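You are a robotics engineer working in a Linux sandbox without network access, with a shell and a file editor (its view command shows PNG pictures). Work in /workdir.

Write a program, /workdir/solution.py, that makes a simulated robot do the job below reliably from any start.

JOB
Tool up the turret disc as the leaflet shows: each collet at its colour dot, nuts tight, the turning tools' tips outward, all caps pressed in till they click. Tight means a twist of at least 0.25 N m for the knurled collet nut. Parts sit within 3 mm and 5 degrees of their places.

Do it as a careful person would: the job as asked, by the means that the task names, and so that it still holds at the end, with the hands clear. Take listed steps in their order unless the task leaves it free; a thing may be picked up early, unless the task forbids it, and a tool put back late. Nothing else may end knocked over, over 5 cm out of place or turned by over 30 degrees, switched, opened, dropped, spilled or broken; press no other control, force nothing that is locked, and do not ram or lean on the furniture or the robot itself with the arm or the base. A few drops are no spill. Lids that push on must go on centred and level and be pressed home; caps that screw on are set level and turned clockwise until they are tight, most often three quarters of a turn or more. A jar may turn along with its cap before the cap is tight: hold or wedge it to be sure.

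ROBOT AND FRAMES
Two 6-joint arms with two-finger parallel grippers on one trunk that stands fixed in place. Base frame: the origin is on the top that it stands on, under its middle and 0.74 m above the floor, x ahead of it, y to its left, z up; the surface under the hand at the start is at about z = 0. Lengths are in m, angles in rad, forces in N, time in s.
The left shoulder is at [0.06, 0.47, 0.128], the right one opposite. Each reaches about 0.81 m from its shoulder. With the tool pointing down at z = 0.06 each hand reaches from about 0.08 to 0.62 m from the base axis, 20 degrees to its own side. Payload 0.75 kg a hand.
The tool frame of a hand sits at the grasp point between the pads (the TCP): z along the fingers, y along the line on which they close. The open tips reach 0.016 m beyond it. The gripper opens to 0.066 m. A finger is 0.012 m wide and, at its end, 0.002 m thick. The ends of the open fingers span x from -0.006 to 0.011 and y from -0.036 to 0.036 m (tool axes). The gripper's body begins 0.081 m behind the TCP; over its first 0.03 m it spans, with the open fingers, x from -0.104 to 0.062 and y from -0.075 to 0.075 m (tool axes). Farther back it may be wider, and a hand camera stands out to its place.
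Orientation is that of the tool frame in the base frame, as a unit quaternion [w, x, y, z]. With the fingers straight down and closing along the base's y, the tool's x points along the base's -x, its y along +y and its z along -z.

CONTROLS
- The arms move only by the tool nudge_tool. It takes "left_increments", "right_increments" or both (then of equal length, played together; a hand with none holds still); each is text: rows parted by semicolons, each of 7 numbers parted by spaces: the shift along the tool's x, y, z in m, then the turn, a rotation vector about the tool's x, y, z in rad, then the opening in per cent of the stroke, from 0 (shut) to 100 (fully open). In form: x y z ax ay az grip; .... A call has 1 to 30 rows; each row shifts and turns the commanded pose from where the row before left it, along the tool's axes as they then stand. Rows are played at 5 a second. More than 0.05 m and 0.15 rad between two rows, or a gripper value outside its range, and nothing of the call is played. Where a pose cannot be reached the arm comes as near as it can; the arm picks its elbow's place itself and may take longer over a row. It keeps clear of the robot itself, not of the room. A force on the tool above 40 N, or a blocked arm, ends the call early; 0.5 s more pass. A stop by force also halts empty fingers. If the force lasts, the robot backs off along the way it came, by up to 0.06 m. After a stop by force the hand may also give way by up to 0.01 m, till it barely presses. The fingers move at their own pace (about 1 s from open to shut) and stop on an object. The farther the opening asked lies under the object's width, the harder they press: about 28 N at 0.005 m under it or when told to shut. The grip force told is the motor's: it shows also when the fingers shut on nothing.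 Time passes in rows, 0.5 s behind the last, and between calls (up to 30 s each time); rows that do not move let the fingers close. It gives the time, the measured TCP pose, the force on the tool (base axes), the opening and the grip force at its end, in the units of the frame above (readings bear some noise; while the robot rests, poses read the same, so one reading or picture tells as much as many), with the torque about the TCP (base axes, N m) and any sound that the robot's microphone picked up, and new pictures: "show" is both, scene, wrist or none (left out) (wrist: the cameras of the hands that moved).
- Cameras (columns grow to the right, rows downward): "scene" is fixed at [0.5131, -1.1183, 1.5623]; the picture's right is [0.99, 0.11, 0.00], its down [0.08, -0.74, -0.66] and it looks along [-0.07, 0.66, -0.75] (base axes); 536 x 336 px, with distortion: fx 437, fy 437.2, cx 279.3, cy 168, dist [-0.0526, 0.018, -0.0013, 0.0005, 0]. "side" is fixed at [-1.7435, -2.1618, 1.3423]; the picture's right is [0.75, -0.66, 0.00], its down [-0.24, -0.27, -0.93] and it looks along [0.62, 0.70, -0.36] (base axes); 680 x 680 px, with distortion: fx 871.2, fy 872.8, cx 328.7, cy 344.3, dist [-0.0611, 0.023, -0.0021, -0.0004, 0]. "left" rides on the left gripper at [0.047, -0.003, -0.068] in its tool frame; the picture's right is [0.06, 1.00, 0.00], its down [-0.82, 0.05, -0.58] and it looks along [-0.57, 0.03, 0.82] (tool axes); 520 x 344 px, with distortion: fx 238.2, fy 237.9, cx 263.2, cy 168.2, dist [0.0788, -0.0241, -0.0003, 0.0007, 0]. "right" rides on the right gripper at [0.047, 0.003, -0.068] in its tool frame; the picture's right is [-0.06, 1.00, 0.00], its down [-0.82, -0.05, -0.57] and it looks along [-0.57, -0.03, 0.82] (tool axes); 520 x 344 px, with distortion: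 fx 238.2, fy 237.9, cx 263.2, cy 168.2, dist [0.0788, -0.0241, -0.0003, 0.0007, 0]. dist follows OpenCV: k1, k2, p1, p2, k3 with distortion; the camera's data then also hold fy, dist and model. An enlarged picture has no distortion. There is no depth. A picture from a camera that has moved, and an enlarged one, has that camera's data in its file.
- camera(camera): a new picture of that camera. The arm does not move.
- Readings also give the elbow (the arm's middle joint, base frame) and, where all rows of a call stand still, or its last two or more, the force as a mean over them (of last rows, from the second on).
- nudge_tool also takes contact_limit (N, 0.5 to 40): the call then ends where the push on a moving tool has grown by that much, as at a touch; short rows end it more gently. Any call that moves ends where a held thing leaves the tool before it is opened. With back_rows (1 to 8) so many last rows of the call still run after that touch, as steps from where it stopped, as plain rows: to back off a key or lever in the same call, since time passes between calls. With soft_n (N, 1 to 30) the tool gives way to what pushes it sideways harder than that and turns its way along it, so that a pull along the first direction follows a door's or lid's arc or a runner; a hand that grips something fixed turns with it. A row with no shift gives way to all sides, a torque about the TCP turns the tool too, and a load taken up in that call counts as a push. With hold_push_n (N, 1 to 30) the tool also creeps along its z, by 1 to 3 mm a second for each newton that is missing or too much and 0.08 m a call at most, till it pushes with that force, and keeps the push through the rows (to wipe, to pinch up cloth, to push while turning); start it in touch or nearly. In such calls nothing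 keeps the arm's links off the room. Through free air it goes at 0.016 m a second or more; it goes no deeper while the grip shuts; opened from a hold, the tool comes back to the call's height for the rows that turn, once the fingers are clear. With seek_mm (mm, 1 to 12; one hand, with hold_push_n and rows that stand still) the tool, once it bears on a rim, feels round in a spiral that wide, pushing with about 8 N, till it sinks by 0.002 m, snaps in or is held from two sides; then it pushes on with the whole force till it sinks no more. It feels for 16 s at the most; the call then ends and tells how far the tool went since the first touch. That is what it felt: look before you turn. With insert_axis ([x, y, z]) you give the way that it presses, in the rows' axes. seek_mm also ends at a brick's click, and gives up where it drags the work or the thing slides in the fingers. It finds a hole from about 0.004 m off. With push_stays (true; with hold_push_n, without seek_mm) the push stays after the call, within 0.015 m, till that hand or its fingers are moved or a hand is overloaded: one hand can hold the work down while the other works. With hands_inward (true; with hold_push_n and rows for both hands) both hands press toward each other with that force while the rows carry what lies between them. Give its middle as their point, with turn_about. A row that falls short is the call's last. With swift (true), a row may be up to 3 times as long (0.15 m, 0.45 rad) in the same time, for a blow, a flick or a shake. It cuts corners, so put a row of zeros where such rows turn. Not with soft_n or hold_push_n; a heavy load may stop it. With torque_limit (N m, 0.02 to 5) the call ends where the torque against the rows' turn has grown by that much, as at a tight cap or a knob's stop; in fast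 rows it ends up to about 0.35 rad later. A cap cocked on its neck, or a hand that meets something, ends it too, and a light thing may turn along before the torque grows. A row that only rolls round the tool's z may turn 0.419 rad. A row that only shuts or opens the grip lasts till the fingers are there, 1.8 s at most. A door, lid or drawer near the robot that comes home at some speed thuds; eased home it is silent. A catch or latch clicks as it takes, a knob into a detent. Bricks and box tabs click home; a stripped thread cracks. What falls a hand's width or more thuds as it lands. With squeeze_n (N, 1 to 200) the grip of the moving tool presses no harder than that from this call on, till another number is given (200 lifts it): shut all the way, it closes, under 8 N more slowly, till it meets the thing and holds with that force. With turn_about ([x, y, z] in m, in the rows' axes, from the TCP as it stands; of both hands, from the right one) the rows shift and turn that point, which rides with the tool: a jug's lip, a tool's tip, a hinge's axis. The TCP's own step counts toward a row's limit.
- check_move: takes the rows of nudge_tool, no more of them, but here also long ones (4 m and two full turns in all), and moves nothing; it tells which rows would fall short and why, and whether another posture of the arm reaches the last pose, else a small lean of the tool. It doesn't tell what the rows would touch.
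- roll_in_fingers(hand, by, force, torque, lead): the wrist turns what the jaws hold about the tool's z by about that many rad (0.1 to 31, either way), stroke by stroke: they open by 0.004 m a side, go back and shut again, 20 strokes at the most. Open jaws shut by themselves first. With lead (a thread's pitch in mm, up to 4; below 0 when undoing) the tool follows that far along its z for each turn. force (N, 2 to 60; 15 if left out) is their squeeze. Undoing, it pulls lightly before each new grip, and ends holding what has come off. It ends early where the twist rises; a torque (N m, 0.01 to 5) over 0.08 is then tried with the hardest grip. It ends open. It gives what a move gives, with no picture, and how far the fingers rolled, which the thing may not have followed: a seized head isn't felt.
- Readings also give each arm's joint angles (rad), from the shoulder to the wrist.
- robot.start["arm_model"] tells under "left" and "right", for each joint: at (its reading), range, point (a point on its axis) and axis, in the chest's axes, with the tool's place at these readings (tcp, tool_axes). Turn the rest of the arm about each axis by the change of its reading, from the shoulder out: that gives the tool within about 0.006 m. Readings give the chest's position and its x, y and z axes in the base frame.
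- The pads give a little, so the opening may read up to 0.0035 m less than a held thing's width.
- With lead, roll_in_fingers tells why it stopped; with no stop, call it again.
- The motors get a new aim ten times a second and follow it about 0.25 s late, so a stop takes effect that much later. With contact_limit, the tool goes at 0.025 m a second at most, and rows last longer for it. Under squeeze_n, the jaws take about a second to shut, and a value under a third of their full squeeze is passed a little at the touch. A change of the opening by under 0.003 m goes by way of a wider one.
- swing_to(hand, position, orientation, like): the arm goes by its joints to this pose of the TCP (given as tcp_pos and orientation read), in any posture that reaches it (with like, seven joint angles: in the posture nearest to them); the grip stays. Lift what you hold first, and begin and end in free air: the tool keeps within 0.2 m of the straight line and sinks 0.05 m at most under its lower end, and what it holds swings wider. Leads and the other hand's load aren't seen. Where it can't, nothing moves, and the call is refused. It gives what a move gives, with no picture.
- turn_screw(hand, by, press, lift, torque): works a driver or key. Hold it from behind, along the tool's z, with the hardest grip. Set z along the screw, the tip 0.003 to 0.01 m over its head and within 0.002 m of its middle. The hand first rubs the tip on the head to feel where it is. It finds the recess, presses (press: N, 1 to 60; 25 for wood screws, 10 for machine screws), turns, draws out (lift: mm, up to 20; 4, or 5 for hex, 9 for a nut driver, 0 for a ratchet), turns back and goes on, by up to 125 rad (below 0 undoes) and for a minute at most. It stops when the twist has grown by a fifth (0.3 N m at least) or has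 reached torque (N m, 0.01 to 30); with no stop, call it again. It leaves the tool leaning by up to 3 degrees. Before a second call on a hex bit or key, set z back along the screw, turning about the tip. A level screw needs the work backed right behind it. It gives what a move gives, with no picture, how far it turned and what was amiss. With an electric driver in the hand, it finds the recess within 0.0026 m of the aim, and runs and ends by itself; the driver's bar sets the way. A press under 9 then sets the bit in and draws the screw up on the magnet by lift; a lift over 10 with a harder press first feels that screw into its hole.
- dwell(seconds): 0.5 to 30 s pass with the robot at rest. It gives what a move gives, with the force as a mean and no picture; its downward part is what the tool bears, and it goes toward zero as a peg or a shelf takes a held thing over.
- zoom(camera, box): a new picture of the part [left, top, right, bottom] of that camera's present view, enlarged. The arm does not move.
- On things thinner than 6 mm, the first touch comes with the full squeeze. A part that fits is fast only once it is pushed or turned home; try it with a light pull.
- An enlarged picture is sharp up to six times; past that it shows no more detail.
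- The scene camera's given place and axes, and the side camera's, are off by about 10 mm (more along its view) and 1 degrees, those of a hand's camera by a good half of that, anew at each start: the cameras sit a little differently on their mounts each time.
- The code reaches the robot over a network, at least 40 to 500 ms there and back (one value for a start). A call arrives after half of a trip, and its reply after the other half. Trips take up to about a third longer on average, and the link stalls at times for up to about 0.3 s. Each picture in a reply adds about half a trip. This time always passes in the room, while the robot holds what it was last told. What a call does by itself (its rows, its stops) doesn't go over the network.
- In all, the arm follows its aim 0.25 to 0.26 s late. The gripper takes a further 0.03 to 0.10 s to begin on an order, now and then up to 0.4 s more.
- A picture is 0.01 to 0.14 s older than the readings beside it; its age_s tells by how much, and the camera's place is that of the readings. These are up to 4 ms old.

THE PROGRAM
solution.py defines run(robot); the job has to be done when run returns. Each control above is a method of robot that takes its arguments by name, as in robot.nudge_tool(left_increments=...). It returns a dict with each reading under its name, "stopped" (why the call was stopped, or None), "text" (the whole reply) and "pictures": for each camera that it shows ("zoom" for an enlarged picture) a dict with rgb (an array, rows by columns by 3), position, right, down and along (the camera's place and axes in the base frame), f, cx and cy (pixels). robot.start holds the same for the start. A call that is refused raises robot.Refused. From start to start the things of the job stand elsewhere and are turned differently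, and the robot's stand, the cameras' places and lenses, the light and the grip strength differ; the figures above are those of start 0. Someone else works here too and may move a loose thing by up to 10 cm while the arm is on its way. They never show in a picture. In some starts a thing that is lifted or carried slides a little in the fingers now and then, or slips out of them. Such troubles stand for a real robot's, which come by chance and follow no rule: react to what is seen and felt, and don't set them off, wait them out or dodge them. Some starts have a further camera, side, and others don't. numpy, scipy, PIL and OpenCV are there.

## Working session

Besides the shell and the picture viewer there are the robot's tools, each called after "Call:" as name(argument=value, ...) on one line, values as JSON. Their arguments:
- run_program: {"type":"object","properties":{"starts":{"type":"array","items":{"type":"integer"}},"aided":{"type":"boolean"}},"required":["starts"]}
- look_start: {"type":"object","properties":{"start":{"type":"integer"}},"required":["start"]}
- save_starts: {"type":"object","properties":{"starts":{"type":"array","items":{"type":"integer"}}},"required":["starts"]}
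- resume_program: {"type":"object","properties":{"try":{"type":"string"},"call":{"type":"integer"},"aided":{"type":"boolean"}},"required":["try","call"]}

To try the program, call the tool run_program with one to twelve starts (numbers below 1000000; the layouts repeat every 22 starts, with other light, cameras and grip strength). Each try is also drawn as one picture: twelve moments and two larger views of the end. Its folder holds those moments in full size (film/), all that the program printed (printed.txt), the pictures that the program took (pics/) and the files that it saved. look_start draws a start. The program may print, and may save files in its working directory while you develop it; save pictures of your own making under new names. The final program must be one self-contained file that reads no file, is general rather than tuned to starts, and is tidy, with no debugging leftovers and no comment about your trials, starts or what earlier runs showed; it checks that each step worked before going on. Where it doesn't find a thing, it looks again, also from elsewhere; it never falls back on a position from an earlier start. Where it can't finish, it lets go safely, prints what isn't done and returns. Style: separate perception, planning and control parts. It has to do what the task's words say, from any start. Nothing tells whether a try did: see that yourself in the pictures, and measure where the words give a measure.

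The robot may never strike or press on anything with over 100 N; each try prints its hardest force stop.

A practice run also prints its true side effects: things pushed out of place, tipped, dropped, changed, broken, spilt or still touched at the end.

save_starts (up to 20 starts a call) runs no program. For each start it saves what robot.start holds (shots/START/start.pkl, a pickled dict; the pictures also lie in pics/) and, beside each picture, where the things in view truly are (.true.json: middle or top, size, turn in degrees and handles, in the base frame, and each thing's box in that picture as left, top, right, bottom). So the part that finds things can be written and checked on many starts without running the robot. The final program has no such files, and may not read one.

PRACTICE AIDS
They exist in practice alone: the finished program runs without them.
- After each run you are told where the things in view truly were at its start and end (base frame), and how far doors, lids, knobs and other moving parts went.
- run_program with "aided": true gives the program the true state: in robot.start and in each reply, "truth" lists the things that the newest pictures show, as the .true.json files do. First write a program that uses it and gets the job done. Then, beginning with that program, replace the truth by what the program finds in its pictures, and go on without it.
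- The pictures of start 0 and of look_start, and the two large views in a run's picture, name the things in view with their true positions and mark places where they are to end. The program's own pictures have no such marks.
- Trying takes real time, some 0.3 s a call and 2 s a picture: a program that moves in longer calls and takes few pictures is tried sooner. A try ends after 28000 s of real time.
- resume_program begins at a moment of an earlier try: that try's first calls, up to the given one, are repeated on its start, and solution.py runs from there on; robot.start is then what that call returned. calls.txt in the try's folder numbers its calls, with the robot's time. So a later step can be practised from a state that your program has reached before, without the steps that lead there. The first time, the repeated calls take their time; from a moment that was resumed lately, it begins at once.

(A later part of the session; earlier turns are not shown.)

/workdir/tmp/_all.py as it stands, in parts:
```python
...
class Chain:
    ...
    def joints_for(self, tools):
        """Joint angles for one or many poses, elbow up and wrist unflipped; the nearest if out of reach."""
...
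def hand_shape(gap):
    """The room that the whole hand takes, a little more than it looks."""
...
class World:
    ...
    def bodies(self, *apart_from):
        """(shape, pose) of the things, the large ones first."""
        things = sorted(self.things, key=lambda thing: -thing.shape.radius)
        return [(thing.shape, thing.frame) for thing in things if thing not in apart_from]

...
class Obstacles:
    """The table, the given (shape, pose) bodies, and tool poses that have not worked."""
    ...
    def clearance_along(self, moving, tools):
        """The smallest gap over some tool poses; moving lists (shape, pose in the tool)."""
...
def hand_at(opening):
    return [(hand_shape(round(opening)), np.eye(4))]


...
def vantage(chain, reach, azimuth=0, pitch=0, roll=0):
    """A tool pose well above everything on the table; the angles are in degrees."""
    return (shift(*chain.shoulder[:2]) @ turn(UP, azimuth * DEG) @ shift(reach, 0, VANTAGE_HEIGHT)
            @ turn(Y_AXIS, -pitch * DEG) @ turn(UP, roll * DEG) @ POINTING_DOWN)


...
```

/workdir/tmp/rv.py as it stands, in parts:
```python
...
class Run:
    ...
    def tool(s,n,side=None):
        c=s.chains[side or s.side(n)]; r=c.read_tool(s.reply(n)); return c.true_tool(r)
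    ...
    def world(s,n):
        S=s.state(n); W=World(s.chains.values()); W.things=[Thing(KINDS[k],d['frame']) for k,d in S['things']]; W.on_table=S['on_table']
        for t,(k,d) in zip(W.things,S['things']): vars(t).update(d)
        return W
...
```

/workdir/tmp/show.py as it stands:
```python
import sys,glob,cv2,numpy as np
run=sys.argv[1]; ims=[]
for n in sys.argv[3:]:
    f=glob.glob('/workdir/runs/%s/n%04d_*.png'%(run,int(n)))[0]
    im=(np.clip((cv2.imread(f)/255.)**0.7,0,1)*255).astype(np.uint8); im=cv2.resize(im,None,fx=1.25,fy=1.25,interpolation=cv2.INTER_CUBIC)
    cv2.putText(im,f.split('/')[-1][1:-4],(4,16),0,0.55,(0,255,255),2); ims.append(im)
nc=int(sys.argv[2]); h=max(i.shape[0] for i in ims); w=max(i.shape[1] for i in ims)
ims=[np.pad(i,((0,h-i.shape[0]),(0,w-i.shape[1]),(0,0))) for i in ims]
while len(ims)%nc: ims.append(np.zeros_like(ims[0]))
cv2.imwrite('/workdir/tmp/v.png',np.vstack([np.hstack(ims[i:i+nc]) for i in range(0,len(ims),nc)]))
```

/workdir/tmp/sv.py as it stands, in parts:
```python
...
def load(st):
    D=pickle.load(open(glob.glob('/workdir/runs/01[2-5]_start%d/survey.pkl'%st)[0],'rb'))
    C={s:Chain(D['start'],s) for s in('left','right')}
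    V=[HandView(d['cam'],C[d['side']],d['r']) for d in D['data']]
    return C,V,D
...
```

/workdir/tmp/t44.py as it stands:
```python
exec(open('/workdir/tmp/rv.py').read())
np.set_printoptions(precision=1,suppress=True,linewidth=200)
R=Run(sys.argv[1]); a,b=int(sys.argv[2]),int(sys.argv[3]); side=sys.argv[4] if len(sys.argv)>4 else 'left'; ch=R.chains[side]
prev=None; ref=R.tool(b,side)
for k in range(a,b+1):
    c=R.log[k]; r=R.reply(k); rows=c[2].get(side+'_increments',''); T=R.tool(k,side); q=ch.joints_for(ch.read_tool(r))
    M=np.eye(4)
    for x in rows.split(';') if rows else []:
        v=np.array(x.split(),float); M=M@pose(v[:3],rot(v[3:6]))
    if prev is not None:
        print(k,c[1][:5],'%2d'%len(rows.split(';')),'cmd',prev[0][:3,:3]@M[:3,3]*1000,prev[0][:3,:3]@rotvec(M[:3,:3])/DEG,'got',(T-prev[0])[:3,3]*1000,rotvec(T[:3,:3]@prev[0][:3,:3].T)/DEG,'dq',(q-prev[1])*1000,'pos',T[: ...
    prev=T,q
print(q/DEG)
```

View /workdir/tmp/v.png

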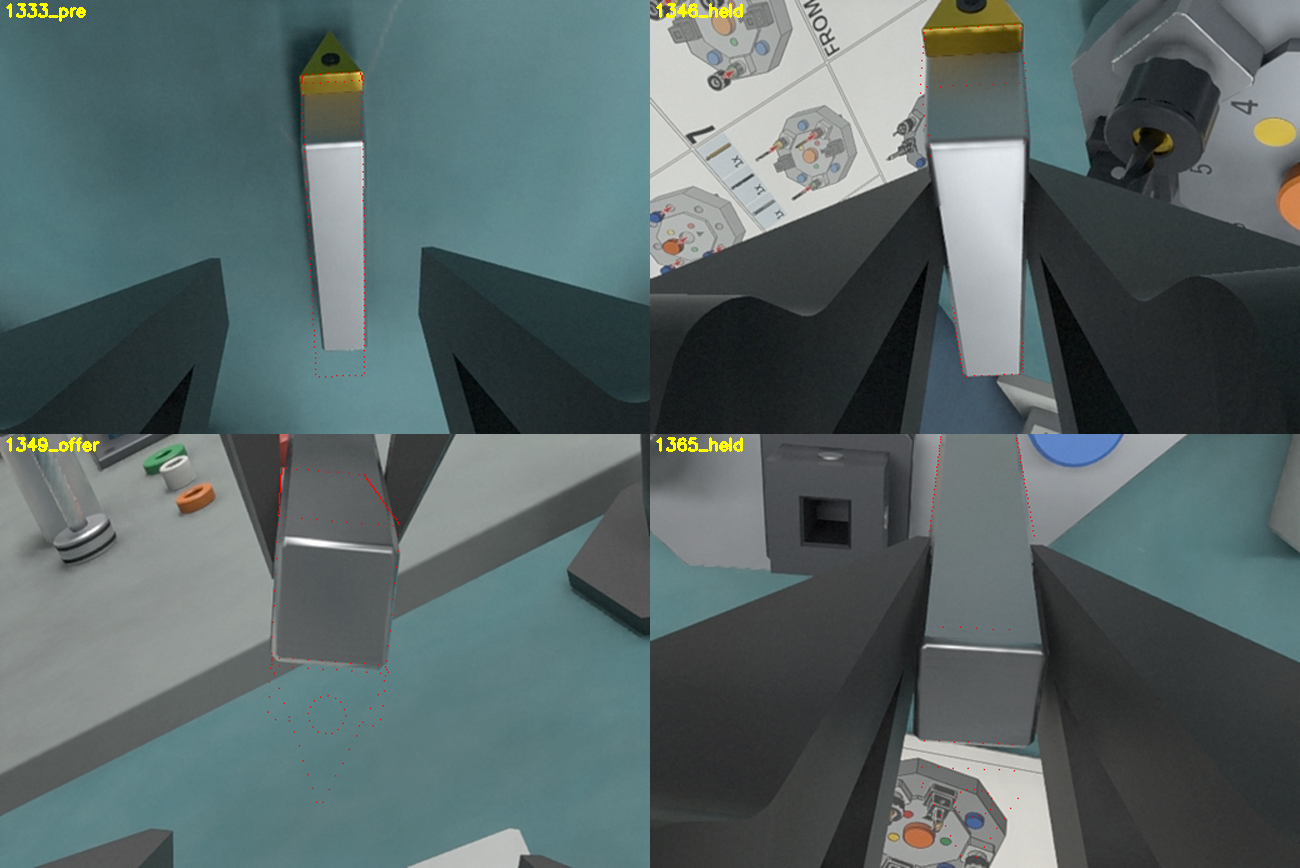

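```bash
cd /workdir && python tmp/t44.py 039_start147 1265 1316 left | cut -c1-190 | grep -v "zoom\|camera" | awk '{$1=$1};1' | sed 's/dq \[[^]]*\]//' | cut -c1-150| head -24; cat > tmp/t94.py <<'E'
exec(open('/workdir/tmp/rv.py').read())
R=Run('039_start147')
for n in (1272,1283,1311,1315):
    print(n,[(s,np.round(R.tool(n,s)[:3,3]*1000),np.round(R.tool(n,s)[:3,2],1)) for s in ('left','right')])
print(R.log[1272][3]['text'][:900])
W=R.world(1315); c=R.chains['right']; T=R.tool(1315,'right'); L=R.tool(1315,'left')
for sh,F in W.bodies()+[(hand_shape(28),L)]:
    g=Obstacles([(sh,F)],table=False).clearance_along(hand_at(66),[T]); g2=Obstacles([(sh,F)],table=False).clearance_along(hand_at(66),[vantage(c,.2)])
    if min(g,g2)<.03: print(np.round(F[:3,3]*1000),g,g2)
print(vantage(c,.2).round(2), c.joints_for(T).round(2))
E
python tmp/t94.py
```

```text
1266 nudge 1 cmd [0. 0. 0.] [0. 0. 0.] got [-0.1 0. 0. ] [-0. 0. 0.]  pos [255.6 474. 305.3] F [ 0.5 -0.1 0.4]
1267 nudge 22 cmd [-110.6 -533.7 -205.7] [-15.6 -27.4 -58. ] got [ -25.3 -499.6 -191.7] [ -8.6 -28.5 -54.2]  pos [230.2 -25.6 113.6] F [ 3
1269 nudge 5 cmd [-65.3 -56. -47.2] [-2.8 2.2 -3.7] got [ 0. -0.3 0.2] [-0.1 -0.1 0. ]  pos [230.2 -25.9 113.8] F [ 3.3 14.3 2. ]
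1270 nudge 2 cmd [-76. -41.3 -11.2] [0. 0. 0.] got [-0.1 -0.2 0.1] [-0. -0. 0.]  pos [230.1 -26.1 113.9] F [ 4.4 12.4 0.4]
1271 nudge 2 cmd [-75.9 -41.1 -11.3] [0. 0. 0.] got [-0.2 0.1 0. ] [-0. -0. -0.]  pos [229.9 -26. 113.9] F [ 4.8 12.4 1.5]
1272 nudge 4 cmd [151.5 83.7 22.5] [0. 0. 0.] got [11.6 13.3 -0.2] [-2.5 5.9 -6.9]  pos [241.5 -12.7 113.7] F [ 1.4 -2.9 0.3] stopped in ro
1273 nudge 1 cmd [0. 0. 0.] [0. 0. 0.] got [-0.1 -0. -0.1] [ 0.1 -0.4 -0.2]  pos [241.4 -12.7 113.6] F [ 0.3 -3.5 0.1]
1274 nudge 1 cmd [-3.1 6.4 14.3] [0. 0. 0.] got [-3.1 3.9 5.4] [ 0.5 0. -0.3]  pos [238.4 -8.8 119.1] F [ 2.1 -14.5 -1.9]
1275 nudge 1 cmd [-1.3 5.2 15.2] [0. 0. 0.] got [ 4.3 9.4 14.5] [ 0.3 -0.2 0.5]  pos [242.7 0.6 133.6] F [ 2.3 -6.5 -3. ]
1276 nudge 1 cmd [-7.1 -0.9 7.1] [0. 0. 0.] got [-6.8 1.8 5.5] [ 0.4 0.2 -0. ]  pos [235.9 2.4 139.1] F [ 1.6 -3.4 -4.9]
1277 nudge 2 cmd [-4.6 17.6 31.6] [-0.3 -0.4 -0.5] got [-4.7 14.5 36.7] [-0.9 -0.6 -0.5]  pos [231.1 16.9 175.9] F [ 2.3 -9.7 -0.9]
1278 nudge 1 cmd [0. 0. 0.] [0. 0. 0.] got [-0.2 0.3 0. ] [-0. 0. 0.1]  pos [230.9 17.2 175.9] F [ 2.3 -9.1 -1.2]
1279 nudge 1 cmd [0. 0. 0.] [0. 0. 0.] got [0. 0.1 0. ] [0.2 0. 0. ]  pos [231. 17.3 175.9] F [ 3. -9.1 -0.1]
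1280 nudge 1 cmd [0. 0. 0.] [0. 0. 0.] got [-0. 0.1 0. ] [ 0. 0. -0.]  pos [230.9 17.4 175.9] F [ 2.6 -8.3 -0.4]
1281 nudge 1 cmd [0. 0. 0.] [0. 0. 0.] got [-0.2 0.4 0. ] [-0. -0. -0.]  pos [230.8 17.8 175.9] F [ 2.7 -8.5 0. ]
1282 nudge 1 cmd [0. 0. 0.] [0. 0. 0.] got [0. 0.4 0.5] [0. 0. 0.]  pos [230.8 18.2 176.4] F [ 2. -6.5 -1.7]
1283 nudge 1 cmd [0. 0. 0.] [0. 0. 0.] got [0. 0.1 0.1] [0. 0. 0.]  pos [230.8 18.3 176.5] F [ 2.5 -6.2 -0.4]
1284 nudge 1 cmd [0. 0. 0.] [0. 0. 0.] got [-0. 0.1 0. ] [ 0. 0. -0.]  pos [230.8 18.4 176.5] F [ 1.1 -6.1 -0.1]
1285 nudge 1 cmd [-3.2 6.1 14.4] [0. 0. 0.] got [-3. 8. 9.9] [ 0.4 0.2 -0. ]  pos [227.8 26.4 186.4] F [ 1.9 -2. -3.1]
1286 nudge 1 cmd [-2.7 3.1 15.8] [0. 0. 0.] got [-2.1 3.9 14.1] [0.3 0.1 0.1]  pos [225.7 30.3 200.5] F [ 0.1 -1.2 -5.5]
1287 nudge 1 cmd [-0.9 0.3 3.2] [0. 0. 0.] got [-0.5 0.4 3.6] [-0. -0. 0.]  pos [225.2 30.7 204.1] F [ 1.1 -1. -5.6]
1288 nudge 2 cmd [-6.8 16.8 34.1] [-0.4 -0.2 -0. ] got [-7.5 17. 33.9] [-0.8 -0.4 0. ]  pos [217.7 47.7 238.1] F [ 0.2 -1.4 -4.1]
1289 nudge 1 cmd [0. 0. 0.] [0. 0. 0.] got [-0.1 0.2 0.3] [-0. -0. 0.]  pos [217.6 47.9 238.4] F [ 0.2 -0.8 -5.3]
1290 nudge 1 cmd [0. 0. 0.] [0. 0. 0.] got [ 0. -0.2 0.3] [-0. -0. 0.]  pos [217.6 47.7 238.7] F [ 0.6 -1.2 -4.7]
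1272 [('left', array([242., -13., 114.]), array([ 0.2, -0.4, -0.9])), ('right', array([141., -47., 118.]), array([ 0.4, -0.7, -0.6]))]
1283 [('left', array([231.,  18., 176.]), array([ 0.2, -0.4, -0.9])), ('right', array([130., -48., 123.]), array([ 0.4, -0.7, -0.6]))]
1311 [('left', array([194.,  15., 278.]), array([ 0.1, -0.1, -1. ])), ('right', array([138., -61., 176.]), array([ 0.3, -0.6, -0.7]))]
1315 [('left', array([190.,  20., 338.]), array([ 0.1, -0.1, -1. ])), ('right', array([138., -61., 176.]), array([ 0.3, -0.6, -0.7]))]
t: 1830.5
left_tcp_pos: [0.2408, -0.0135, 0.1137]
left_orientation: [0.186, 0.486, 0.842, -0.142]
left_wrist_force: [1.4, -2.9, 0.3]
left_wrist_torque: [0.14, 0.09, 0.06]
left_finger_gap: 0.0277
left_finger_force: 0.1
left_joint angles: [1.222, 0.297, 0.0, 1.635, -0.03, 0.738, 0.19]
left_elbow: [0.1099, 0.3339, 0.3971]
right_tcp_pos: [0.1432, -0.0504, 0.1169]
right_orientation: [0.218, 0.761, -0.49, 0.365]
right_wrist_force: [0.4, -1.5, 0.1]
right_wrist_torque: [0.06, -0.11, 0.03]
right_finger_gap: 0.028
right_finger_force: 0.1
right_joint angles: [1.545, 0.826, 0.0, 0.89, -0.459, 2.192, -0.572]
right_elbow: [0.067, -0.209, 0.2881]
left joints allow a turn about the tool's z of: [3.142, -2.793]
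chest position: [0.0001, 0.0003, 0.128]
chest axes: [[1.0, 0.0, 0.0], [0.0, 1.0, 0.0], [0.0, 0.0, 1.0]]
stops so far: 1
stopped in row 4 (left hand): the arm was blocked (hand on something outside
[0. 0. 0.] 0.02569310862039624 0.03
[190.  20. 338.] 0.02051071930995988 0.03
[[-1.    0.    0.    0.26]
 [ 0.    1.    0.   -0.47]
 [ 0.    0.   -1.    0.31]
 [ 0.    0.    0.    1.  ]] [ 1.55  0.65  0.95 -0.43  2.18 -0.47]
```

```bash
cd /workdir && python tmp/t44.py 039_start147 1258 1284 right | grep -v "zoom\|camera" | awk '{$1=$1};1' | sed 's/dq \[[^]]*\]//' | cut -c1-150| grep -v "cmd \[0. 0. 0.\]" | head -24; cat > tmp/t94.py <<'E'
exec(open('/workdir/tmp/rv.py').read())
R=Run('039_start147')
for n in (1264,1265,1266,1267,1279,1283,1311):
    print(n,R.log[n][1],list(R.log[n][2])[:1],[l[:400] for l in R.log[n][3]['text'].split('\n') if not l.startswith(('left_','right_','chest','t:','left joints','right joints'))])
E
python tmp/t94.py; cat src/b_kinematics.py
```

```text
1259 nudge 1 cmd [ 0. -1. 4.8] [0. 0. 0.] got [-0. 0.2 0. ] [-0. -0. -0.]  pos [170.3 -84.1 39.8] F [0.2 3.9 8.8]
1261 nudge 1 cmd [-6.7 10.2 10.3] [0. 0. 0.] got [-7.9 8.4 9.1] [-0.1 -0.1 0.1]  pos [162.2 -74.3 46.7] F [ -1. -11.3 1.5]
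1262 nudge 1 cmd [-4.4 11.7 10.3] [0. 0. 0.] got [-4.5 11.2 8.6] [-0.1 0.2 -0.2]  pos [157.6 -63.1 55.3] F [ -0.6 -13.4 0.1]
1263 nudge 1 cmd [0.8 0.9 1.7] [0. 0. 0.] got [-0.1 1.1 1.1] [0.2 0.1 0.1]  pos [157.5 -62. 56.5] F [ -1.3 -13.6 0.7]
1264 nudge 3 cmd [-18.1 25.2 22.1] [ 0.2 -0.2 0.3] got [-15.5 27.7 22.9] [-0.1 -0.2 -0.3]  pos [142. -34.3 79.3] F [ -0.4 -16.1 -0.5]
1265 nudge 30 cmd [ 153.2 -416.5 231.4] [ 49.3 -27.7 -111.5] got [ -0.8 -11.5 34.3] [-0.3 -0.4 0.4]  pos [141.2 -45.9 113.6] F [ 0.9 17.2 -0.9]
1266 nudge 1 cmd [ 4. -0.2 2.8] [ 1. -0.6 -1.4] got [ 1.2 -0.5 3.7] [ 0.8 -0.5 -0.8]  pos [142.4 -46.4 117.3] F [-0.4 9.7 -2.9]
1279 nudge 1 cmd [-6.5 10.4 10.3] [0. 0. 0.] got [-0.2 -0.2 0.2] [-0.1 0.1 -0. ]  pos [140.9 -47. 118.2] F [-0.5 -9.2 -1.8]
1280 nudge 1 cmd [-6.3 10.7 10.1] [0. 0. 0.] got [-0.2 0.2 0.5] [-0.1 -0.1 0.1]  pos [140.7 -46.8 118.8] F [ 0.4 -0.2 -0.1]
1281 nudge 1 cmd [ 9.1 -19.7 -23.5] [0. 0. 0.] got [ 6.5 -18.1 -27.9] [-0.5 0.2 0.8]  pos [147.2 -64.9 90.9] F [ 0.8 15.4 -1.6]
1282 nudge 30 cmd [-21.9 23.3 32.9] [-0.8 0.7 0.8] got [-17. 15.6 30.1] [0.1 0.3 0.4]  pos [130.2 -49.3 121. ] F [-0.6 -5.6 -1. ]
1283 nudge 6 cmd [-2.6 3.8 5.6] [ 0.1 0. -0. ] got [-0.3 0.8 1.5] [0.3 0. 0.1]  pos [129.9 -48.5 122.5] F [ 0.7 -11.9 -2.4]
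[ 89.9 46.2 52.2 -25.8 125.7 -32.9]
1264 nudge_tool ['right_increments'] []
1265 nudge_tool ['right_increments'] ['right hand out of reach, approached as far as the arm can: row 2 (row 2: joint 5 at its end (1 is at the shoulder); short by 0.018 m and 0.0 rad)']
1266 nudge_tool ['right_increments'] []
1267 nudge_tool ['left_increments'] ['left hand out of reach, approached as far as the arm can: row 21 (row 21: the arm would meet the other arm; short by 0.03 m and 0.052 rad)']
1279 nudge_tool ['right_increments'] ['right hand out of reach, approached as far as the arm can: row 1 (row 1: joint 5 at its end (1 is at the shoulder); short by 0.015 m and 0.0 rad)', 'stops so far: 1']
1283 nudge_tool ['right_increments'] ['right hand out of reach, approached as far as the arm can: row 4 (row 4: joint 5 at its end (1 is at the shoulder); short by 0.003 m and 0.0 rad)', 'stops so far: 1']
1311 nudge_tool ['right_increments'] ['right hand out of reach, approached as far as the arm can: row 5 (row 5: joint 5 at its end (1 is at the shoulder); short by 0.003 m and 0.0 rad)', 'stops so far: 1']
# =============================================================================
# Geometry: the arms
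# =============================================================================

class Chain:
    """One arm's kinematics, and the calibration that turns readings into true poses."""

    # Joint offsets, joint sag per N m, then the camera's shift and turn on its mount.
    ERROR_SPREAD = np.array([1 * DEG, 0.5 * DEG, 0.5 * DEG, 3 * DEG, 2 * DEG, 3 * DEG]
                            + [0.001 * DEG, 0.05 * DEG, 0.1 * DEG, 0.3 * DEG, 0.3 * DEG, 0.3 * DEG]
                            + [4 * MM, 4 * MM, 8 * MM, 0.5 * DEG, 0.5 * DEG, 0.5 * DEG])

    def __init__(self, start, side):
        model = start["arm_model"][side]
        joints = [0, 1, 3, 4, 5, 6]
        points = np.array(model["point"])[joints] + start["chest position"]
        mirror = math.copysign(1, model["axis"][0][2])
        self.side = side
        self.signs = np.array([mirror, 1, 1, mirror, 1, mirror])
        self.limits = np.sort(np.array(model["range"])[joints] * self.signs[:, None], axis=1)
        self.shoulder = points[1]
        self.upper = np.linalg.norm(points[2] - points[1])
        self.fore = np.linalg.norm(points[4] - points[2])
        self.hand = np.linalg.norm(np.add(model["tcp"], start["chest position"]) - points[4])
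        elbow = points[2] - points[1]
        outward = rot(UP * mirror * model["at"][0]) @ X_AXIS
        self.crank = math.atan2(elbow @ outward, elbow[2]) - model["at"][1]
        self.mount = inverse(self.read_tool(start)) @ View(start["pictures"][side]).frame
        self.errors = np.zeros(len(self.ERROR_SPREAD))
        self.calibrated = False
        self.camera_gains = np.ones(3, np.float32)

    def read_tool(self, reply):
        w, x, y, z = reply[self.side + "_orientation"]
        return pose(reply[self.side + "_tcp_pos"], Rotation.from_quat([x, y, z, w]).as_matrix())

    def links(self, q):
        """A point on each joint's axis, the axes, and the tool's pose."""
        yawed = rot(UP * q[0])
        elbow = self.shoulder + yawed @ rot(Y_AXIS * (q[1] + self.crank))[:, 2] * self.upper
        fore = yawed @ rot(Y_AXIS * (q[1] + q[2]))
        wrist = elbow + fore[:, 2] * self.fore
        rolled = fore @ rot(UP * q[3])
        tool = rolled @ rot(Y_AXIS * q[4]) @ rot(UP * q[5])
        points = np.array([self.shoulder, self.shoulder, elbow, wrist, wrist, wrist])
        axes = np.array([UP, yawed[:, 1], yawed[:, 1], fore[:, 2], rolled[:, 1], tool[:, 2]])
        return points, axes, pose(wrist + tool[:, 2] * self.hand, tool)

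    def stretch(self, tools):
        """How far the wrist is from the shoulder, as a share of the straight arm."""
        wrists = tools[..., :3, 3] - tools[..., :3, 2] * self.hand - self.shoulder
        return np.linalg.norm(wrists, axis=-1) / (self.upper + self.fore)

    def joints_for(self, tools):
        """Joint angles for one or many poses, elbow up and wrist unflipped; the nearest if out of reach."""
        x, y, z = np.moveaxis(tools[..., :3, 3] - tools[..., :3, 2] * self.hand - self.shoulder, -1, 0)
        span = np.clip(self.stretch(tools), 0.02, 1 - 1e-6) * (self.upper + self.fore)
        slope = np.arctan2(np.hypot(x, y), z)
        upper = slope - np.arccos((span ** 2 + self.upper ** 2 - self.fore ** 2) / (2 * span * self.upper))
        fore = slope + np.arccos((span ** 2 + self.fore ** 2 - self.upper ** 2) / (2 * span * self.fore))
        yaw = np.arctan2(y, x)
        across = np.stack([-np.sin(yaw), np.cos(yaw), 0 * yaw], axis=-1)
        along = np.stack([np.cos(yaw) * np.sin(fore), np.sin(yaw) * np.sin(fore), np.cos(fore)], axis=-1)
        wrist = np.stack([np.cross(across, along), across, along], axis=-2) @ tools[..., :3, :3]
        return np.stack([yaw, upper - self.crank, fore - upper + self.crank,
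                         np.arctan2(wrist[..., 1, 2], wrist[..., 0, 2]), np.arccos(np.clip(wrist[..., 2, 2], -1, 1)),
                         np.arctan2(wrist[..., 2, 1], -wrist[..., 2, 0])], axis=-1)

    def play(self, q):
        """How far each joint trails its command before friction lets it move."""
        reach = np.linalg.norm((self.links(q)[2][:3, 3] - self.shoulder)[:2])
        return np.array([2.4, 4 + 21 * reach, 9, 2.2, 3.8, 2.4]) * 1e-3

    def strain(self, tools, heavy=False, leeway=0):
        """How awkward each pose is for the arm; infinite where it should not go, unless there is leeway.

        In a nearly straight arm the joints' friction reads as a large force, the more so under a heavy load.
        """
        q, stretch, margin = self.joints_for(tools), self.stretch(tools), 0.16 - 0.07 * leeway
        inside = ((q > self.limits[:, 0] + margin) & (q < self.limits[:, 1] - margin)).all(axis=-1)
        possible = (inside & (stretch < 0.977 + 0.01 * leeway) & (q[..., 4] > (15 - 3 * leeway) * DEG)
                    & (np.abs(q[..., 0]) < 2.2))
        cost = (ramp(stretch, 0.9, 0.945 if heavy else 0.975) * 3 + ramp(q[..., 4], 40 * DEG, 14 * DEG) * 2
                + ramp(np.abs(q[..., 3]), 0.8, 2.9) * 2 + ramp(np.abs(q[..., 5]), 0.5, 2.9) * 0.6)
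        return np.where(possible, cost, np.inf)

    def correction(self, q, errors):
        """The motion, in the base frame, from the pose that is read to the true one."""
        points, axes, tool = self.links(q)
        shoulder, elbow, wrist = points[1:4]
        centres = np.array([shoulder, 0.4 * shoulder + 0.6 * elbow, 0.65 * elbow + 0.35 * wrist,
                            0.15 * elbow + 0.85 * wrist, 0.75 * wrist + 0.25 * tool[:3, 3],
                            apply(tool, (-0.01, 0, -0.09))])
        weights = np.array([0, 7.7, 3.1, 4.0, 2.0, 6.4])
        carried = np.cumsum(weights[::-1])[::-1, None]
        moments = np.cumsum((centres * weights[:, None])[::-1], axis=0)[::-1] - points * carried
        torques = moments[:, 0] * axes[:, 1] - moments[:, 1] * axes[:, 0]
        motion = np.eye(4)
        for point, axis, angle in zip(points, axes, errors[:6] + errors[6:12] * torques):
            turned = rot(axis * angle)
            motion = motion @ pose(point - turned @ point, turned)
        return motion

    def true_tool(self, read, errors=None):
        errors = self.errors if errors is None else errors
        return self.correction(self.joints_for(read), errors) @ read

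    def true_mount(self, errors=None):
        return self.mount @ twist((self.errors if errors is None else errors)[12:])

    def true_camera(self, read, errors=None):
        return self.true_tool(read, errors) @ self.true_mount(errors)

    def reading_for(self, true):
        """The pose that must be read for the tool to be truly at the given one."""
        read = true
        for _ in range(3):
            read = read @ inverse(self.true_tool(read)) @ true
        return read
```

```bash
cd /workdir && cat > tmp/t96.py <<'E'
import pickle,glob,sys,re,collections
for r in sorted(sum((glob.glob('/workdir/runs/%s_start*/log.pkl'%a) for a in sys.argv[1:]),[])):
    D=pickle.load(open(r,'rb')); C=collections.defaultdict(list)
    for c in D['log']:
        for l in c[3]['text'].split('\n'):
            if 'out of reach' in l: C[l.split(' hand')[0]+': '+re.sub(r'.*\(row \d+: ','',l).split(';')[0][:60]].append(c[0])
    for k,v in C.items(): print(r.split('/')[-2],k,len(v),v[:8])
E
python tmp/t96.py 037 039; python tmp/t44.py 039_start150 906 911 left | awk '{$1=$1};1'| cut -c1-200; python tmp/show.py 039_start150 2 896 899 1060 1078
```

```text
039_start147 right: joint 5 at its end (1 is at the shoulder) 14 [1265, 1279, 1280, 1282, 1283, 1290, 1291, 1293]
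039_start147 left: the arm would meet the other arm 6 [1267, 1269, 1270, 1271, 1297, 1298]
039_start153 right: the arm can't take that pose from this posture 1 [1283]
907 nudge 1 cmd [-0. 0.1 -4. ] [0. 0. 0.] got [ 0.1 -0.1 -3.1] [-0.1 -0.1 -0. ] dq [ 0.5 -0.1 10.5 -1.2 -13. 1. ] pos [371. 203. 174.5] F [ 3.7 -1.8 3.2]
908 nudge 1 cmd [ 0.1 0.1 -4. ] [0. 0. 0.] got [-0.1 0.1 -2.9] [-0. 0. -0.] dq [ 0. 0.8 8.7 -0. -9.4 0.4] pos [370.9 203.1 171.6] F [ 2.9 -3. 3.2]
909 nudge 1 cmd [ 0.3 0.1 -8. ] [0. 0. 0.] got [ 0.5 -0. -5.7] [-0.2 -0.3 -0. ] dq [ 0.6 -0.3 19.5 0.2 -25.5 1.4] pos [371.3 203. 165.9] F [ 1.7 -2.4 6.8]
910 nudge 1 cmd [ 0.3 0.1 -8. ] [0. 0. 0.] got [ 1.2 -1.2 -0.5] [-0.5 -0.8 -0.1] dq [ -1.3 -5. 8.6 1.9 -20. 0.7] pos [372.5 201.8 165.4] F [ 1.7 -2.6 16.9]
911 nudge 1 cmd [-0.4 -2.1 7.8] [0. 0. 0.] got [-0.6 0.5 -0. ] [0.3 0.5 0.1] dq [ 0.8 4.1 -5.6 -1.7 11.6 -1. ] pos [371.9 202.3 165.4] F [-6. 4.4 2.8]
[-40.2 11. 87.6 -1.9 81.2 -1.4]
```

View /workdir/tmp/v.png

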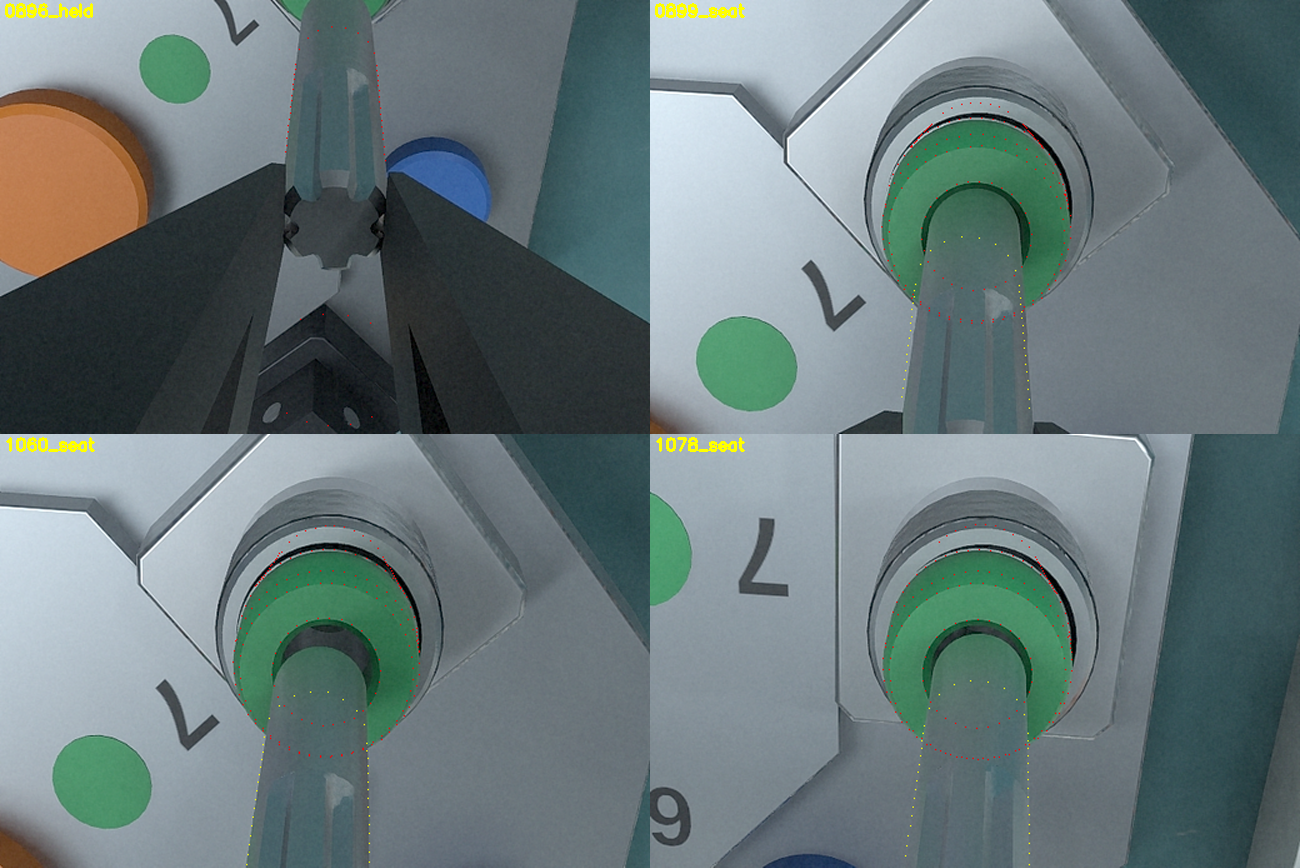

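```bash
cd /workdir && cat tmp/t76.py tmp/t77.py tmp/dev.py; sed -n '/^class Shape/,$p' src/a_geometry.py | head -175; grep -n "def peaks" -A12 src/a_geometry.py;  grep -n "def lattice" -A4 src/a_geometry.py
```

```text
exec(open('/workdir/tmp/rv.py').read())
np.set_printoptions(precision=1,suppress=True,linewidth=200)
S=pickle.load(open('/workdir/tmp/heldset.pkl','rb')); part=int(sys.argv[1]); RR={}; res=[]; t0=time.time()
def run_of(name):
    if name not in RR:
        R=RR[name]=Run(name)
        for k,e in pickle.load(open('/workdir/tmp/cal_%s.pkl'%name,'rb'))[0].items(): R.chains[k].errors=e
    return RR[name]
for d in [d for d in S if os.path.exists('/workdir/tmp/cal_%s.pkl'%d['name'])][part::2]:
    R=run_of(d['name']); n=d['n']; v=R.view(n); tool=R.tool(n); shape=KINDS[d['kind']].shape
    sc,G=sight_held([v],shape,d['start']); res.append(dict(d,new=(sc,0,G)))
pickle.dump(res,open('/workdir/tmp/heldres%d.pkl'%part,'wb')); print('%.2f s each'%((time.time()-t0)/len(res)))
exec(open('/workdir/tmp/rv.py').read())
np.set_printoptions(precision=1,suppress=True,linewidth=200)
res=sorted(sum((pickle.load(open('/workdir/tmp/heldres%d.pkl'%i,'rb')) for i in (0,1)),[]),key=lambda d:(d['name'],d['n']))
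res=[dict(d,old=(d['old'][0]*d['old'][1]/(d['old'][1]+10),*d['old'][1:])) for d in res if not(d['name']=='035_start134' and d['n']>1460)]
print('mean old %.3f new %.3f'%tuple(np.mean([d[k][0] for d in res]) for k in('old','new')),'low old',sum(d['old'][0]<.35 for d in res),'new',sum(d['new'][0]<.35 for d in res),len(res))
for d in res:
    sh=KINDS[d['kind']].shape; rel=lambda G:(lambda t:np.r_[t[:3]/MM,t[4]/DEG])(untwist(inverse(PAD)@G@inverse(d['start'])@PAD))
    if d['new'][0]<.35 or (np.linalg.norm((d['new'][2]-d['old'][2])[:3,3])>float(sys.argv[1])*MM and d['old'][0]>=.35): print(d['name'][-3:],d['n'],d['kind'],'%.2f/%d -> %.2f/%d'%(*d['old'][:2],*d['new'][:2]),rel(d['old'][2]),rel(d['new'][2]),'foot',(d['new'][2]-d['old'][2])[:3,3]/MM)
import glob,os,sys,pickle,json,time
_src=''.join(open(f).read()+'\n\n' for f in sorted(glob.glob('/workdir/src/*.py')) if os.path.basename(f)<os.environ.get('UPTO','z'))
open('/workdir/tmp/_all.py','w').write(_src)
exec(compile(_src,'/workdir/tmp/_all.py','exec'))
np.set_printoptions(precision=3,suppress=True,linewidth=170)
def draw(view,items,scale=2,box=None):
    im=cv2.resize(view.rgb[:,:,::-1],None,fx=scale,fy=scale,interpolation=cv2.INTER_CUBIC)
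    cols=[(0,0,255),(0,255,255),(255,0,255),(0,255,0)]
    for k,(shape,T) in enumerate(items):
        _,px,_,_=outline_in(view,shape,T)
        for u,v in (px+0.5)*scale-0.5: cv2.circle(im,(int(round(u)),int(round(v))),0 if scale<2 else 1,cols[k%4],-1)
    return im
def grid(ims,nc,path='/workdir/tmp/v.png'):
    h=max(i.shape[0] for i in ims); w=max(i.shape[1] for i in ims)
    ims=[np.pad(i,((0,h-i.shape[0]),(0,w-i.shape[1]),(0,0))) for i in ims]
    while len(ims)%nc: ims.append(np.zeros_like(ims[0]))
    cv2.imwrite(path,np.vstack([np.hstack(ims[i:i+nc]) for i in range(0,len(ims),nc)]))
def loadpic(path):
    path=path.replace('.png','').replace('.json','')
    c=json.load(open(path+'.json')); c['rgb']=cv2.imread(path+'.png')[:,:,::-1].copy(); return c
from scipy.spatial import cKDTree
def refine_params(fn,par,obs,reaches,free=None,prior=None,names=None,others=None):
    """obs: list of dict(v,T); joint GN over shape parameters, each view's pose free"""
    par=np.array(par,float); free=list(range(len(par))) if free is None else free
    for reach in reaches:
        S=fn(par); Sd=[fn(par+1e-3*np.eye(len(par))[i]) for i in free]
        A=np.eye(len(free))*0.5; b=np.zeros(len(free)); keep=[]; res=[]
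        for o in obs:
            v,T=o['v'],o['T']; P,N,F,w,w0=match_edges(v,S,T,reach*o.get('k',1),o.get('others',()))
            if len(P)<10: continue
            f=lambda T,P:((v.project(apply(T,P))-F)*N).sum(1)
            r=f(T,P); J=np.column_stack([(f(T@twist(e*1e-5),P)-r)/1e-5 for e in np.eye(6)])
            eye=inverse(T)[:3,3]; K=[]
            for s in Sd:
                Q=s.seen_from(eye)[0]; d,i=cKDTree(Q).query(P); K.append(np.where(d<1e-5,(f(T,Q[i])-r)/1e-3,0))
            K=np.column_stack(K); ww=w/(1+(r/(0.3*reach*o.get('k',1)))**2)**2
            H=J.T@(J*ww[:,None])+np.diag(o.get('damp',[1e3]*3+[1e1]*3)); Hi=np.linalg.inv(H); C=J.T@(K*ww[:,None]); g=J.T@(ww*r)
            A+=K.T@(K*ww[:,None])-C.T@Hi@C; b+=K.T@(ww*r)-C.T@Hi@g; keep.append((o,Hi,C,g)); res.append(np.sqrt((ww*r*r).sum()/ww.sum()))
        dp=-np.linalg.solve(A,b); par[free]+=dp
        for o,Hi,C,g in keep: o['T']=o['T']@twist(-Hi@(g+C@dp))
    print(' '.join('%s=%.2f'%(n,p) for n,p in zip(names or range(len(par)),par)),'rms %.2f'%np.mean(res))
    return par

def fit_model(fn,par,W,obs,reaches,names,fixed=(),show=True,free_pose=range(6)):
    """shape parameters + one world pose, each view with a small correction of its own"""
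    par=np.array(par,float); free=[i for i,n in enumerate(names) if n not in fixed]; fp=list(free_pose)
    for o in obs: o['c']=np.zeros(6)
    S=fn(*par)
    for rep in range(2):
        A=np.eye(3)*1e-2; b=np.zeros(3)
        for o in obs:
            v=o['v']; T=inverse(v.frame)@W; P,px,N,w=outline_in(v,S,T); z=apply(T,P)[:,2].mean()
            sh,sc=v.best_shift(px,N,w,(0.012 if rep==0 else 0.004)*v.focal[0]/z); M=v.frame[:3,:2]; A+=M@M.T; b+=M@(sh*z/v.focal)
        W=shift(*np.linalg.solve(A,b))@W
    for reach in reaches:
        S=fn(*par); Sd=[fn(*(par+1e-3*np.eye(len(par))[i])) for i in free]; n=len(free)+len(fp)
        A=np.diag([30. if reach>4 else 0.5]*len(free)+list(np.array([1e4]*3+[1e3 if reach>4 else 1e2]*3)[fp])); b=np.zeros(n); keep=[]; res=[]
        for o in obs:
            v=o['v']; T=inverse(v.frame)@W@twist(o['c']); P,N,F,w,w0=match_edges(v,S,T,reach)
            if len(P)<10: continue
            f=lambda T,P:((v.project(apply(T,P))-F)*N).sum(1)
            r=f(T,P); J=np.column_stack([(f(T@twist(e*1e-5),P)-r)/1e-5 for e in np.eye(6)])
            eye=inverse(T)[:3,3]; K=[]
            for s in Sd:
                Q=s.seen_from(eye)[0]; d,i=cKDTree(Q).query(P); K.append(np.where(d<1e-5,(f(T,Q[i])-r)/1e-3,0))
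            K=np.column_stack(K+[J[:,fp]]); ww=w/(1+(r/(0.4*reach))**2)**2
            L=np.diag(10/np.array([0.6*MM]*3+[0.1*DEG]*3)**2)
            H=J.T@(J*ww[:,None])+L; Hi=np.linalg.inv(H); C=J.T@(K*ww[:,None]); g=J.T@(ww*r)+L@o['c']
            A+=K.T@(K*ww[:,None])-C.T@Hi@C; b+=K.T@(ww*r)-C.T@Hi@g; keep.append((o,Hi,C,g)); res.append(np.sqrt((ww*r*r).sum()/ww.sum()))
        dp=-np.linalg.solve(A,b); par[free]+=dp[:len(free)]; t=np.zeros(6); t[fp]=dp[len(free):]; W=W@twist(t)
        for o,Hi,C,g in keep: o['c']+=-Hi@(g+C@dp)
    print(fn.__name__,' '.join('%s=%.2f'%(n,p) for n,p in zip(names,par)),'| rms %.2f'%np.mean(res),'at',W[:3,3]*1000,'tilt %.1f'%(angle_between(W[:3,2],UP)/DEG),'yaw %.1f'%(heading(W)/DEG))
    S=fn(*par)
    return par,W,[draw(o['v'],[(S,inverse(o['v'].frame)@W@twist(o['c']))],1) for o in obs]
def scatter(x,y,c=None,title='',size=(400,300),xl=None,yl=None):
    x,y=np.asarray(x,float),np.asarray(y,float); im=np.full((size[1],size[0],3),255,np.uint8)
    xl=xl or(x.min(),x.max()); yl=yl or(y.min(),y.max())
    P=lambda a,b:(int(25+(a-xl[0])/(xl[1]-xl[0]+1e-9)*(size[0]-35)),int(size[1]-15-(b-yl[0])/(yl[1]-yl[0]+1e-9)*(size[1]-35)))
    for lim,ax in((xl,0),(yl,1)):
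        st=10**np.floor(np.log10((lim[1]-lim[0])/2.5+1e-9)); st*=(5 if (lim[1]-lim[0])/st>16 else 2 if (lim[1]-lim[0])/st>8 else 1)
        for t in np.arange(np.ceil(lim[0]/st),lim[1]/st)*st:
            a,b=(P(t,yl[0]),P(t,yl[1])) if ax==0 else (P(xl[0],t),P(xl[1],t)); cv2.line(im,a,b,(120,120,120) if abs(t)<1e-9 else(225,225,225)); cv2.putText(im,'%g'%round(t,4),(a[0]-8,a[1]+12) if ax==0 else(0,a[1]+4),0,.35,(0,0,0))
    cols=[(200,0,0),(0,0,220),(0,150,0),(0,150,220),(180,0,180),(150,150,0),(0,0,0)]
    for i in range(len(x)): cv2.circle(im,P(x[i],y[i]),2,cols[0 if c is None else int(c[i])%7],-1)
    cv2.putText(im,title,(30,12),0,.45,(0,0,0)); return im
def plot(panels,path='/workdir/tmp/v.png',w=1200,h=170):
    ims=[]
    for name,*series in panels:
        im=np.full((h,w,3),255,np.uint8); S=[np.asarray(s,float) for s in series]; S=[s if s.ndim==2 else np.c_[np.arange(len(s)),s] for s in S]; A=np.vstack(S); lo,hi=np.nanmin(A,0),np.nanmax(A,0)
        f=lambda s:np.c_[50+(s[:,0]-lo[0])/(hi[0]-lo[0]+1e-9)*(w-60),h-8-(s[:,1]-lo[1])/(hi[1]-lo[1]+1e-9)*(h-20)].astype(np.int32)
        for y in np.linspace(lo[1],hi[1],5): v=f(np.array([[lo[0],y]]))[0,1]; cv2.line(im,(50,v),(w,v),(220,)*3); cv2.putText(im,'%.3g'%y,(0,v+4),0,.4,(0,0,0))
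        for s,c,o in zip(S,[(0,0,220),(0,150,0),(220,0,0),(0,0,0),(200,0,200),(0,160,200)],series):
            if np.ndim(o)==1: cv2.polylines(im,[f(s)],False,c)
            for p in f(s): cv2.circle(im,tuple(map(int,p)),2 if len(s)<400 else 1,c,-1)
        cv2.putText(im,name+'  x %.3g..%.3g'%(lo[0],hi[0]),(60,12),0,.45,(0,0,0)); ims.append(im)
    cv2.imwrite(path,np.vstack(ims))
class Shape:
    """A body as convex solids plus points along the edges that a camera can see.

    The builders take millimetres; everything stored is in metres.
    """

    def __init__(self, spacing=2.0):
        self.spacing = spacing
        self.edges = np.zeros((0, 13))   # point, tangent, the two faces' normals, weight
        self.cones = []                  # round faces, whose outline depends on the view
        self.solids = []
        self.colour = "steel"

    def in_colour(self, colour):
        """Set the colour of the solids that are added next."""
        self.colour = colour
        return self

    def _add(self, points, tangents, normal_a, normal_b, weight):
        columns = np.broadcast_arrays(points * MM, tangents, normal_a, normal_b)
        rows = np.hstack(columns + (np.full((len(points), 1), weight),))
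        self.edges = np.vstack([self.edges, rows])

    def line(self, start, end, normal_a, normal_b, weight=1.0):
        start, end = np.asarray(start, float), np.asarray(end, float)
        count = max(1, round(np.linalg.norm(end - start) / self.spacing))
        steps = (np.arange(count)[:, None] + 0.5) / count
        self._add(start + steps * (end - start), unit(end - start), unit(normal_a), unit(normal_b), weight)
        return self

    def outline(self, corners, z, weight=1.0):
        """A polygon drawn on, or cut into, an upward face."""
        for a, b in zip(corners, np.roll(corners, -1, axis=0)):
            self.line((*a, z), (*b, z), UP, UP, weight)
        return self

    def circle(self, radius, z, centre=(0, 0), faces=((0, 1), (0, 1)), weight=1.0):
        """A ring edge; faces gives the (radial, axial) normals on its two sides."""
        count = max(16, round(2 * math.pi * radius / self.spacing))
        angles = np.arange(count) * 2 * math.pi / count
        radial = np.column_stack([np.cos(angles), np.sin(angles), np.zeros(count)])
        normals = [unit(radial * out + UP * up) for out, up in faces]
        self._add(radial * radius + (*centre, z), np.cross(UP, radial), *normals, weight)
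        return self

    def solid(self, corners):
        self.solids.append(Solid(np.asarray(corners, float) * MM, self.colour, 1.5 * self.spacing * MM))
        return self

    def box(self, xs, ys, zs):
        return self.solid(list(itertools.product(xs, ys, zs)))

    def prism(self, corners, bottom, top, weight=1.0, foot=1.0):
        corners = np.asarray(corners, float)
        following = np.roll(corners, -1, axis=0)
        sides = unit(np.cross(np.pad(following - corners, ((0, 0), (0, 1))), UP))
        for i, (a, b) in enumerate(zip(corners, following)):
            self.line((*a, top), (*b, top), UP, sides[i], weight)
            if foot:
                self.line((*a, bottom), (*b, bottom), -UP, sides[i], weight * foot)
            self.line((*a, bottom), (*a, top), sides[i - 1], sides[i], weight)
        return self.solid([(*c, z) for c in corners for z in (bottom, top)])

    def lathe(self, profile, centre=(0, 0), weight=1.0):
        """A convex turned body; profile lists (radius, z) from the bottom up."""
        profile = np.asarray(profile, float)
        steps = np.diff(profile, axis=0)
        normals = np.vstack([(0, -1), unit(steps[:, ::-1] * (1, -1)), (0, 1)])
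        for i, (radius, z) in enumerate(profile):
            self.circle(radius, z, centre, normals[i:i + 2], weight)
        for a, b, normal in zip(profile, profile[1:], normals[1:]):
            count = round(np.linalg.norm(b - a) / self.spacing)
            if count:
                along = a + (np.arange(count)[:, None] + 0.5) / count * (b - a)
                self.cones.append((along * MM, normal, np.array([*centre, 0]) * MM, weight))
        ring = regular(16, 0.99)
        return self.solid([(*(c * radius + centre), z) for radius, z in profile for c in ring])

    @cached_property
    def corners(self):
        return np.vstack([solid.corners for solid in self.solids])

    @cached_property
    def skin(self):
        return np.vstack([solid.skin for solid in self.solids])

    @cached_property
    def bounds(self):
        return np.array([self.corners.min(axis=0), self.corners.max(axis=0)])

    @cached_property
    def middle(self):
        return self.bounds.mean(axis=0)

    @cached_property
    def radius(self):
        return np.linalg.norm(self.corners - self.middle, axis=1).max()

    def hides(self, points, eye, margin=0.0):
        """Whether the body, grown by margin, lies between the eye and each point."""
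        rays = eye - points
        lengths = np.linalg.norm(rays, axis=1)
        rays = rays / lengths[:, None]
        hidden = np.zeros(len(points), bool)
        for solid in self.solids:
            slope = solid.normals @ rays.T
            slope[np.abs(slope) < 1e-9] = 1e-9
            reach = (solid.offsets[:, None] + margin - solid.normals @ points.T) / slope
            enter = np.where(slope < 0, reach, 0).max(axis=0, initial=0)
            leave = np.where(slope > 0, reach, lengths).min(axis=0)
            leave = np.minimum(leave, lengths)
            hidden |= leave - enter > 1.5 * MM
        return hidden

    @cached_property
    def planes(self):
        """All solids' planes, padded to the same number for each."""
        most = max(len(solid.offsets) for solid in self.solids)
        return np.array([np.resize(np.column_stack([solid.normals, solid.offsets]), (most, 4)) for solid in self.solids])

    def distance_to(self, points):
        """About how far each point is from the body; negative inside."""
        return (self.planes[..., :3] @ points.T - self.planes[..., 3:]).max(axis=1).min(axis=0)

    def moved(self, before, after):
        """The longest way that any of its corners has gone between two poses."""
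        return np.linalg.norm(apply(after, self.corners) - apply(before, self.corners), axis=1).max()

    def seen_from(self, eye):
        """Points, tangents and weights of the edges that are visible from the eye."""
        sight = unit(eye - self.edges[:, :3])
        facing = np.maximum((sight * self.edges[:, 6:9]).sum(1), (sight * self.edges[:, 9:12]).sum(1))
        rows = [self.edges[facing > 0.03][:, [0, 1, 2, 3, 4, 5, 12]]]
        for along, (out, up), centre, weight in self.cones:
            x, y, z = eye - centre
            radius, height = along[0]
            cosine = (out * radius - up * (z - height)) / (out * math.hypot(x, y) + 1e-12)
            if abs(cosine) < 1:
                for angle in math.atan2(y, x) + np.array([1, -1]) * math.acos(cosine):
                    radial = np.array([math.cos(angle), math.sin(angle), 0])
                    points = centre + along[:, :1] * radial + along[:, 1:] * UP
                    rows.append(np.hstack([points, np.tile([*(out * UP - up * radial), weight], (len(points), 1))]))
        rows = np.vstack(rows)
        rows = rows[~self.hides(rows[:, :3], eye)]
        broadside = np.linalg.norm(np.cross(unit(eye - rows[:, :3]), rows[:, 3:6]), axis=1)
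        return rows[:, :3], rows[:, 3:6], rows[:, 6] * np.minimum(broadside / 0.3, 1)
110:def peaks(scores, places, count, apart):
111-    """The indices of the best scores whose places lie some way apart."""
112-    scores, chosen = scores.copy(), []
113-    for _ in range(count):
114-        chosen.append(scores.argmax())
115-        scores[np.linalg.norm(places - places[chosen[-1]], axis=1) < apart] = -np.inf
116-    return chosen
117-
118-
119-def rectangle(half_x, half_y, corner=0.0):
120-    """Anticlockwise outline, with its corners cut off if asked."""
121-    x, y, c = half_x, half_y, corner
122-    if not corner:
106:def lattice(*axes):
107-    return np.stack(np.meshgrid(*axes, indexing="ij"), axis=-1).reshape(-1, len(axes))
108-
109-
110-def peaks(scores, places, count, apart):
```

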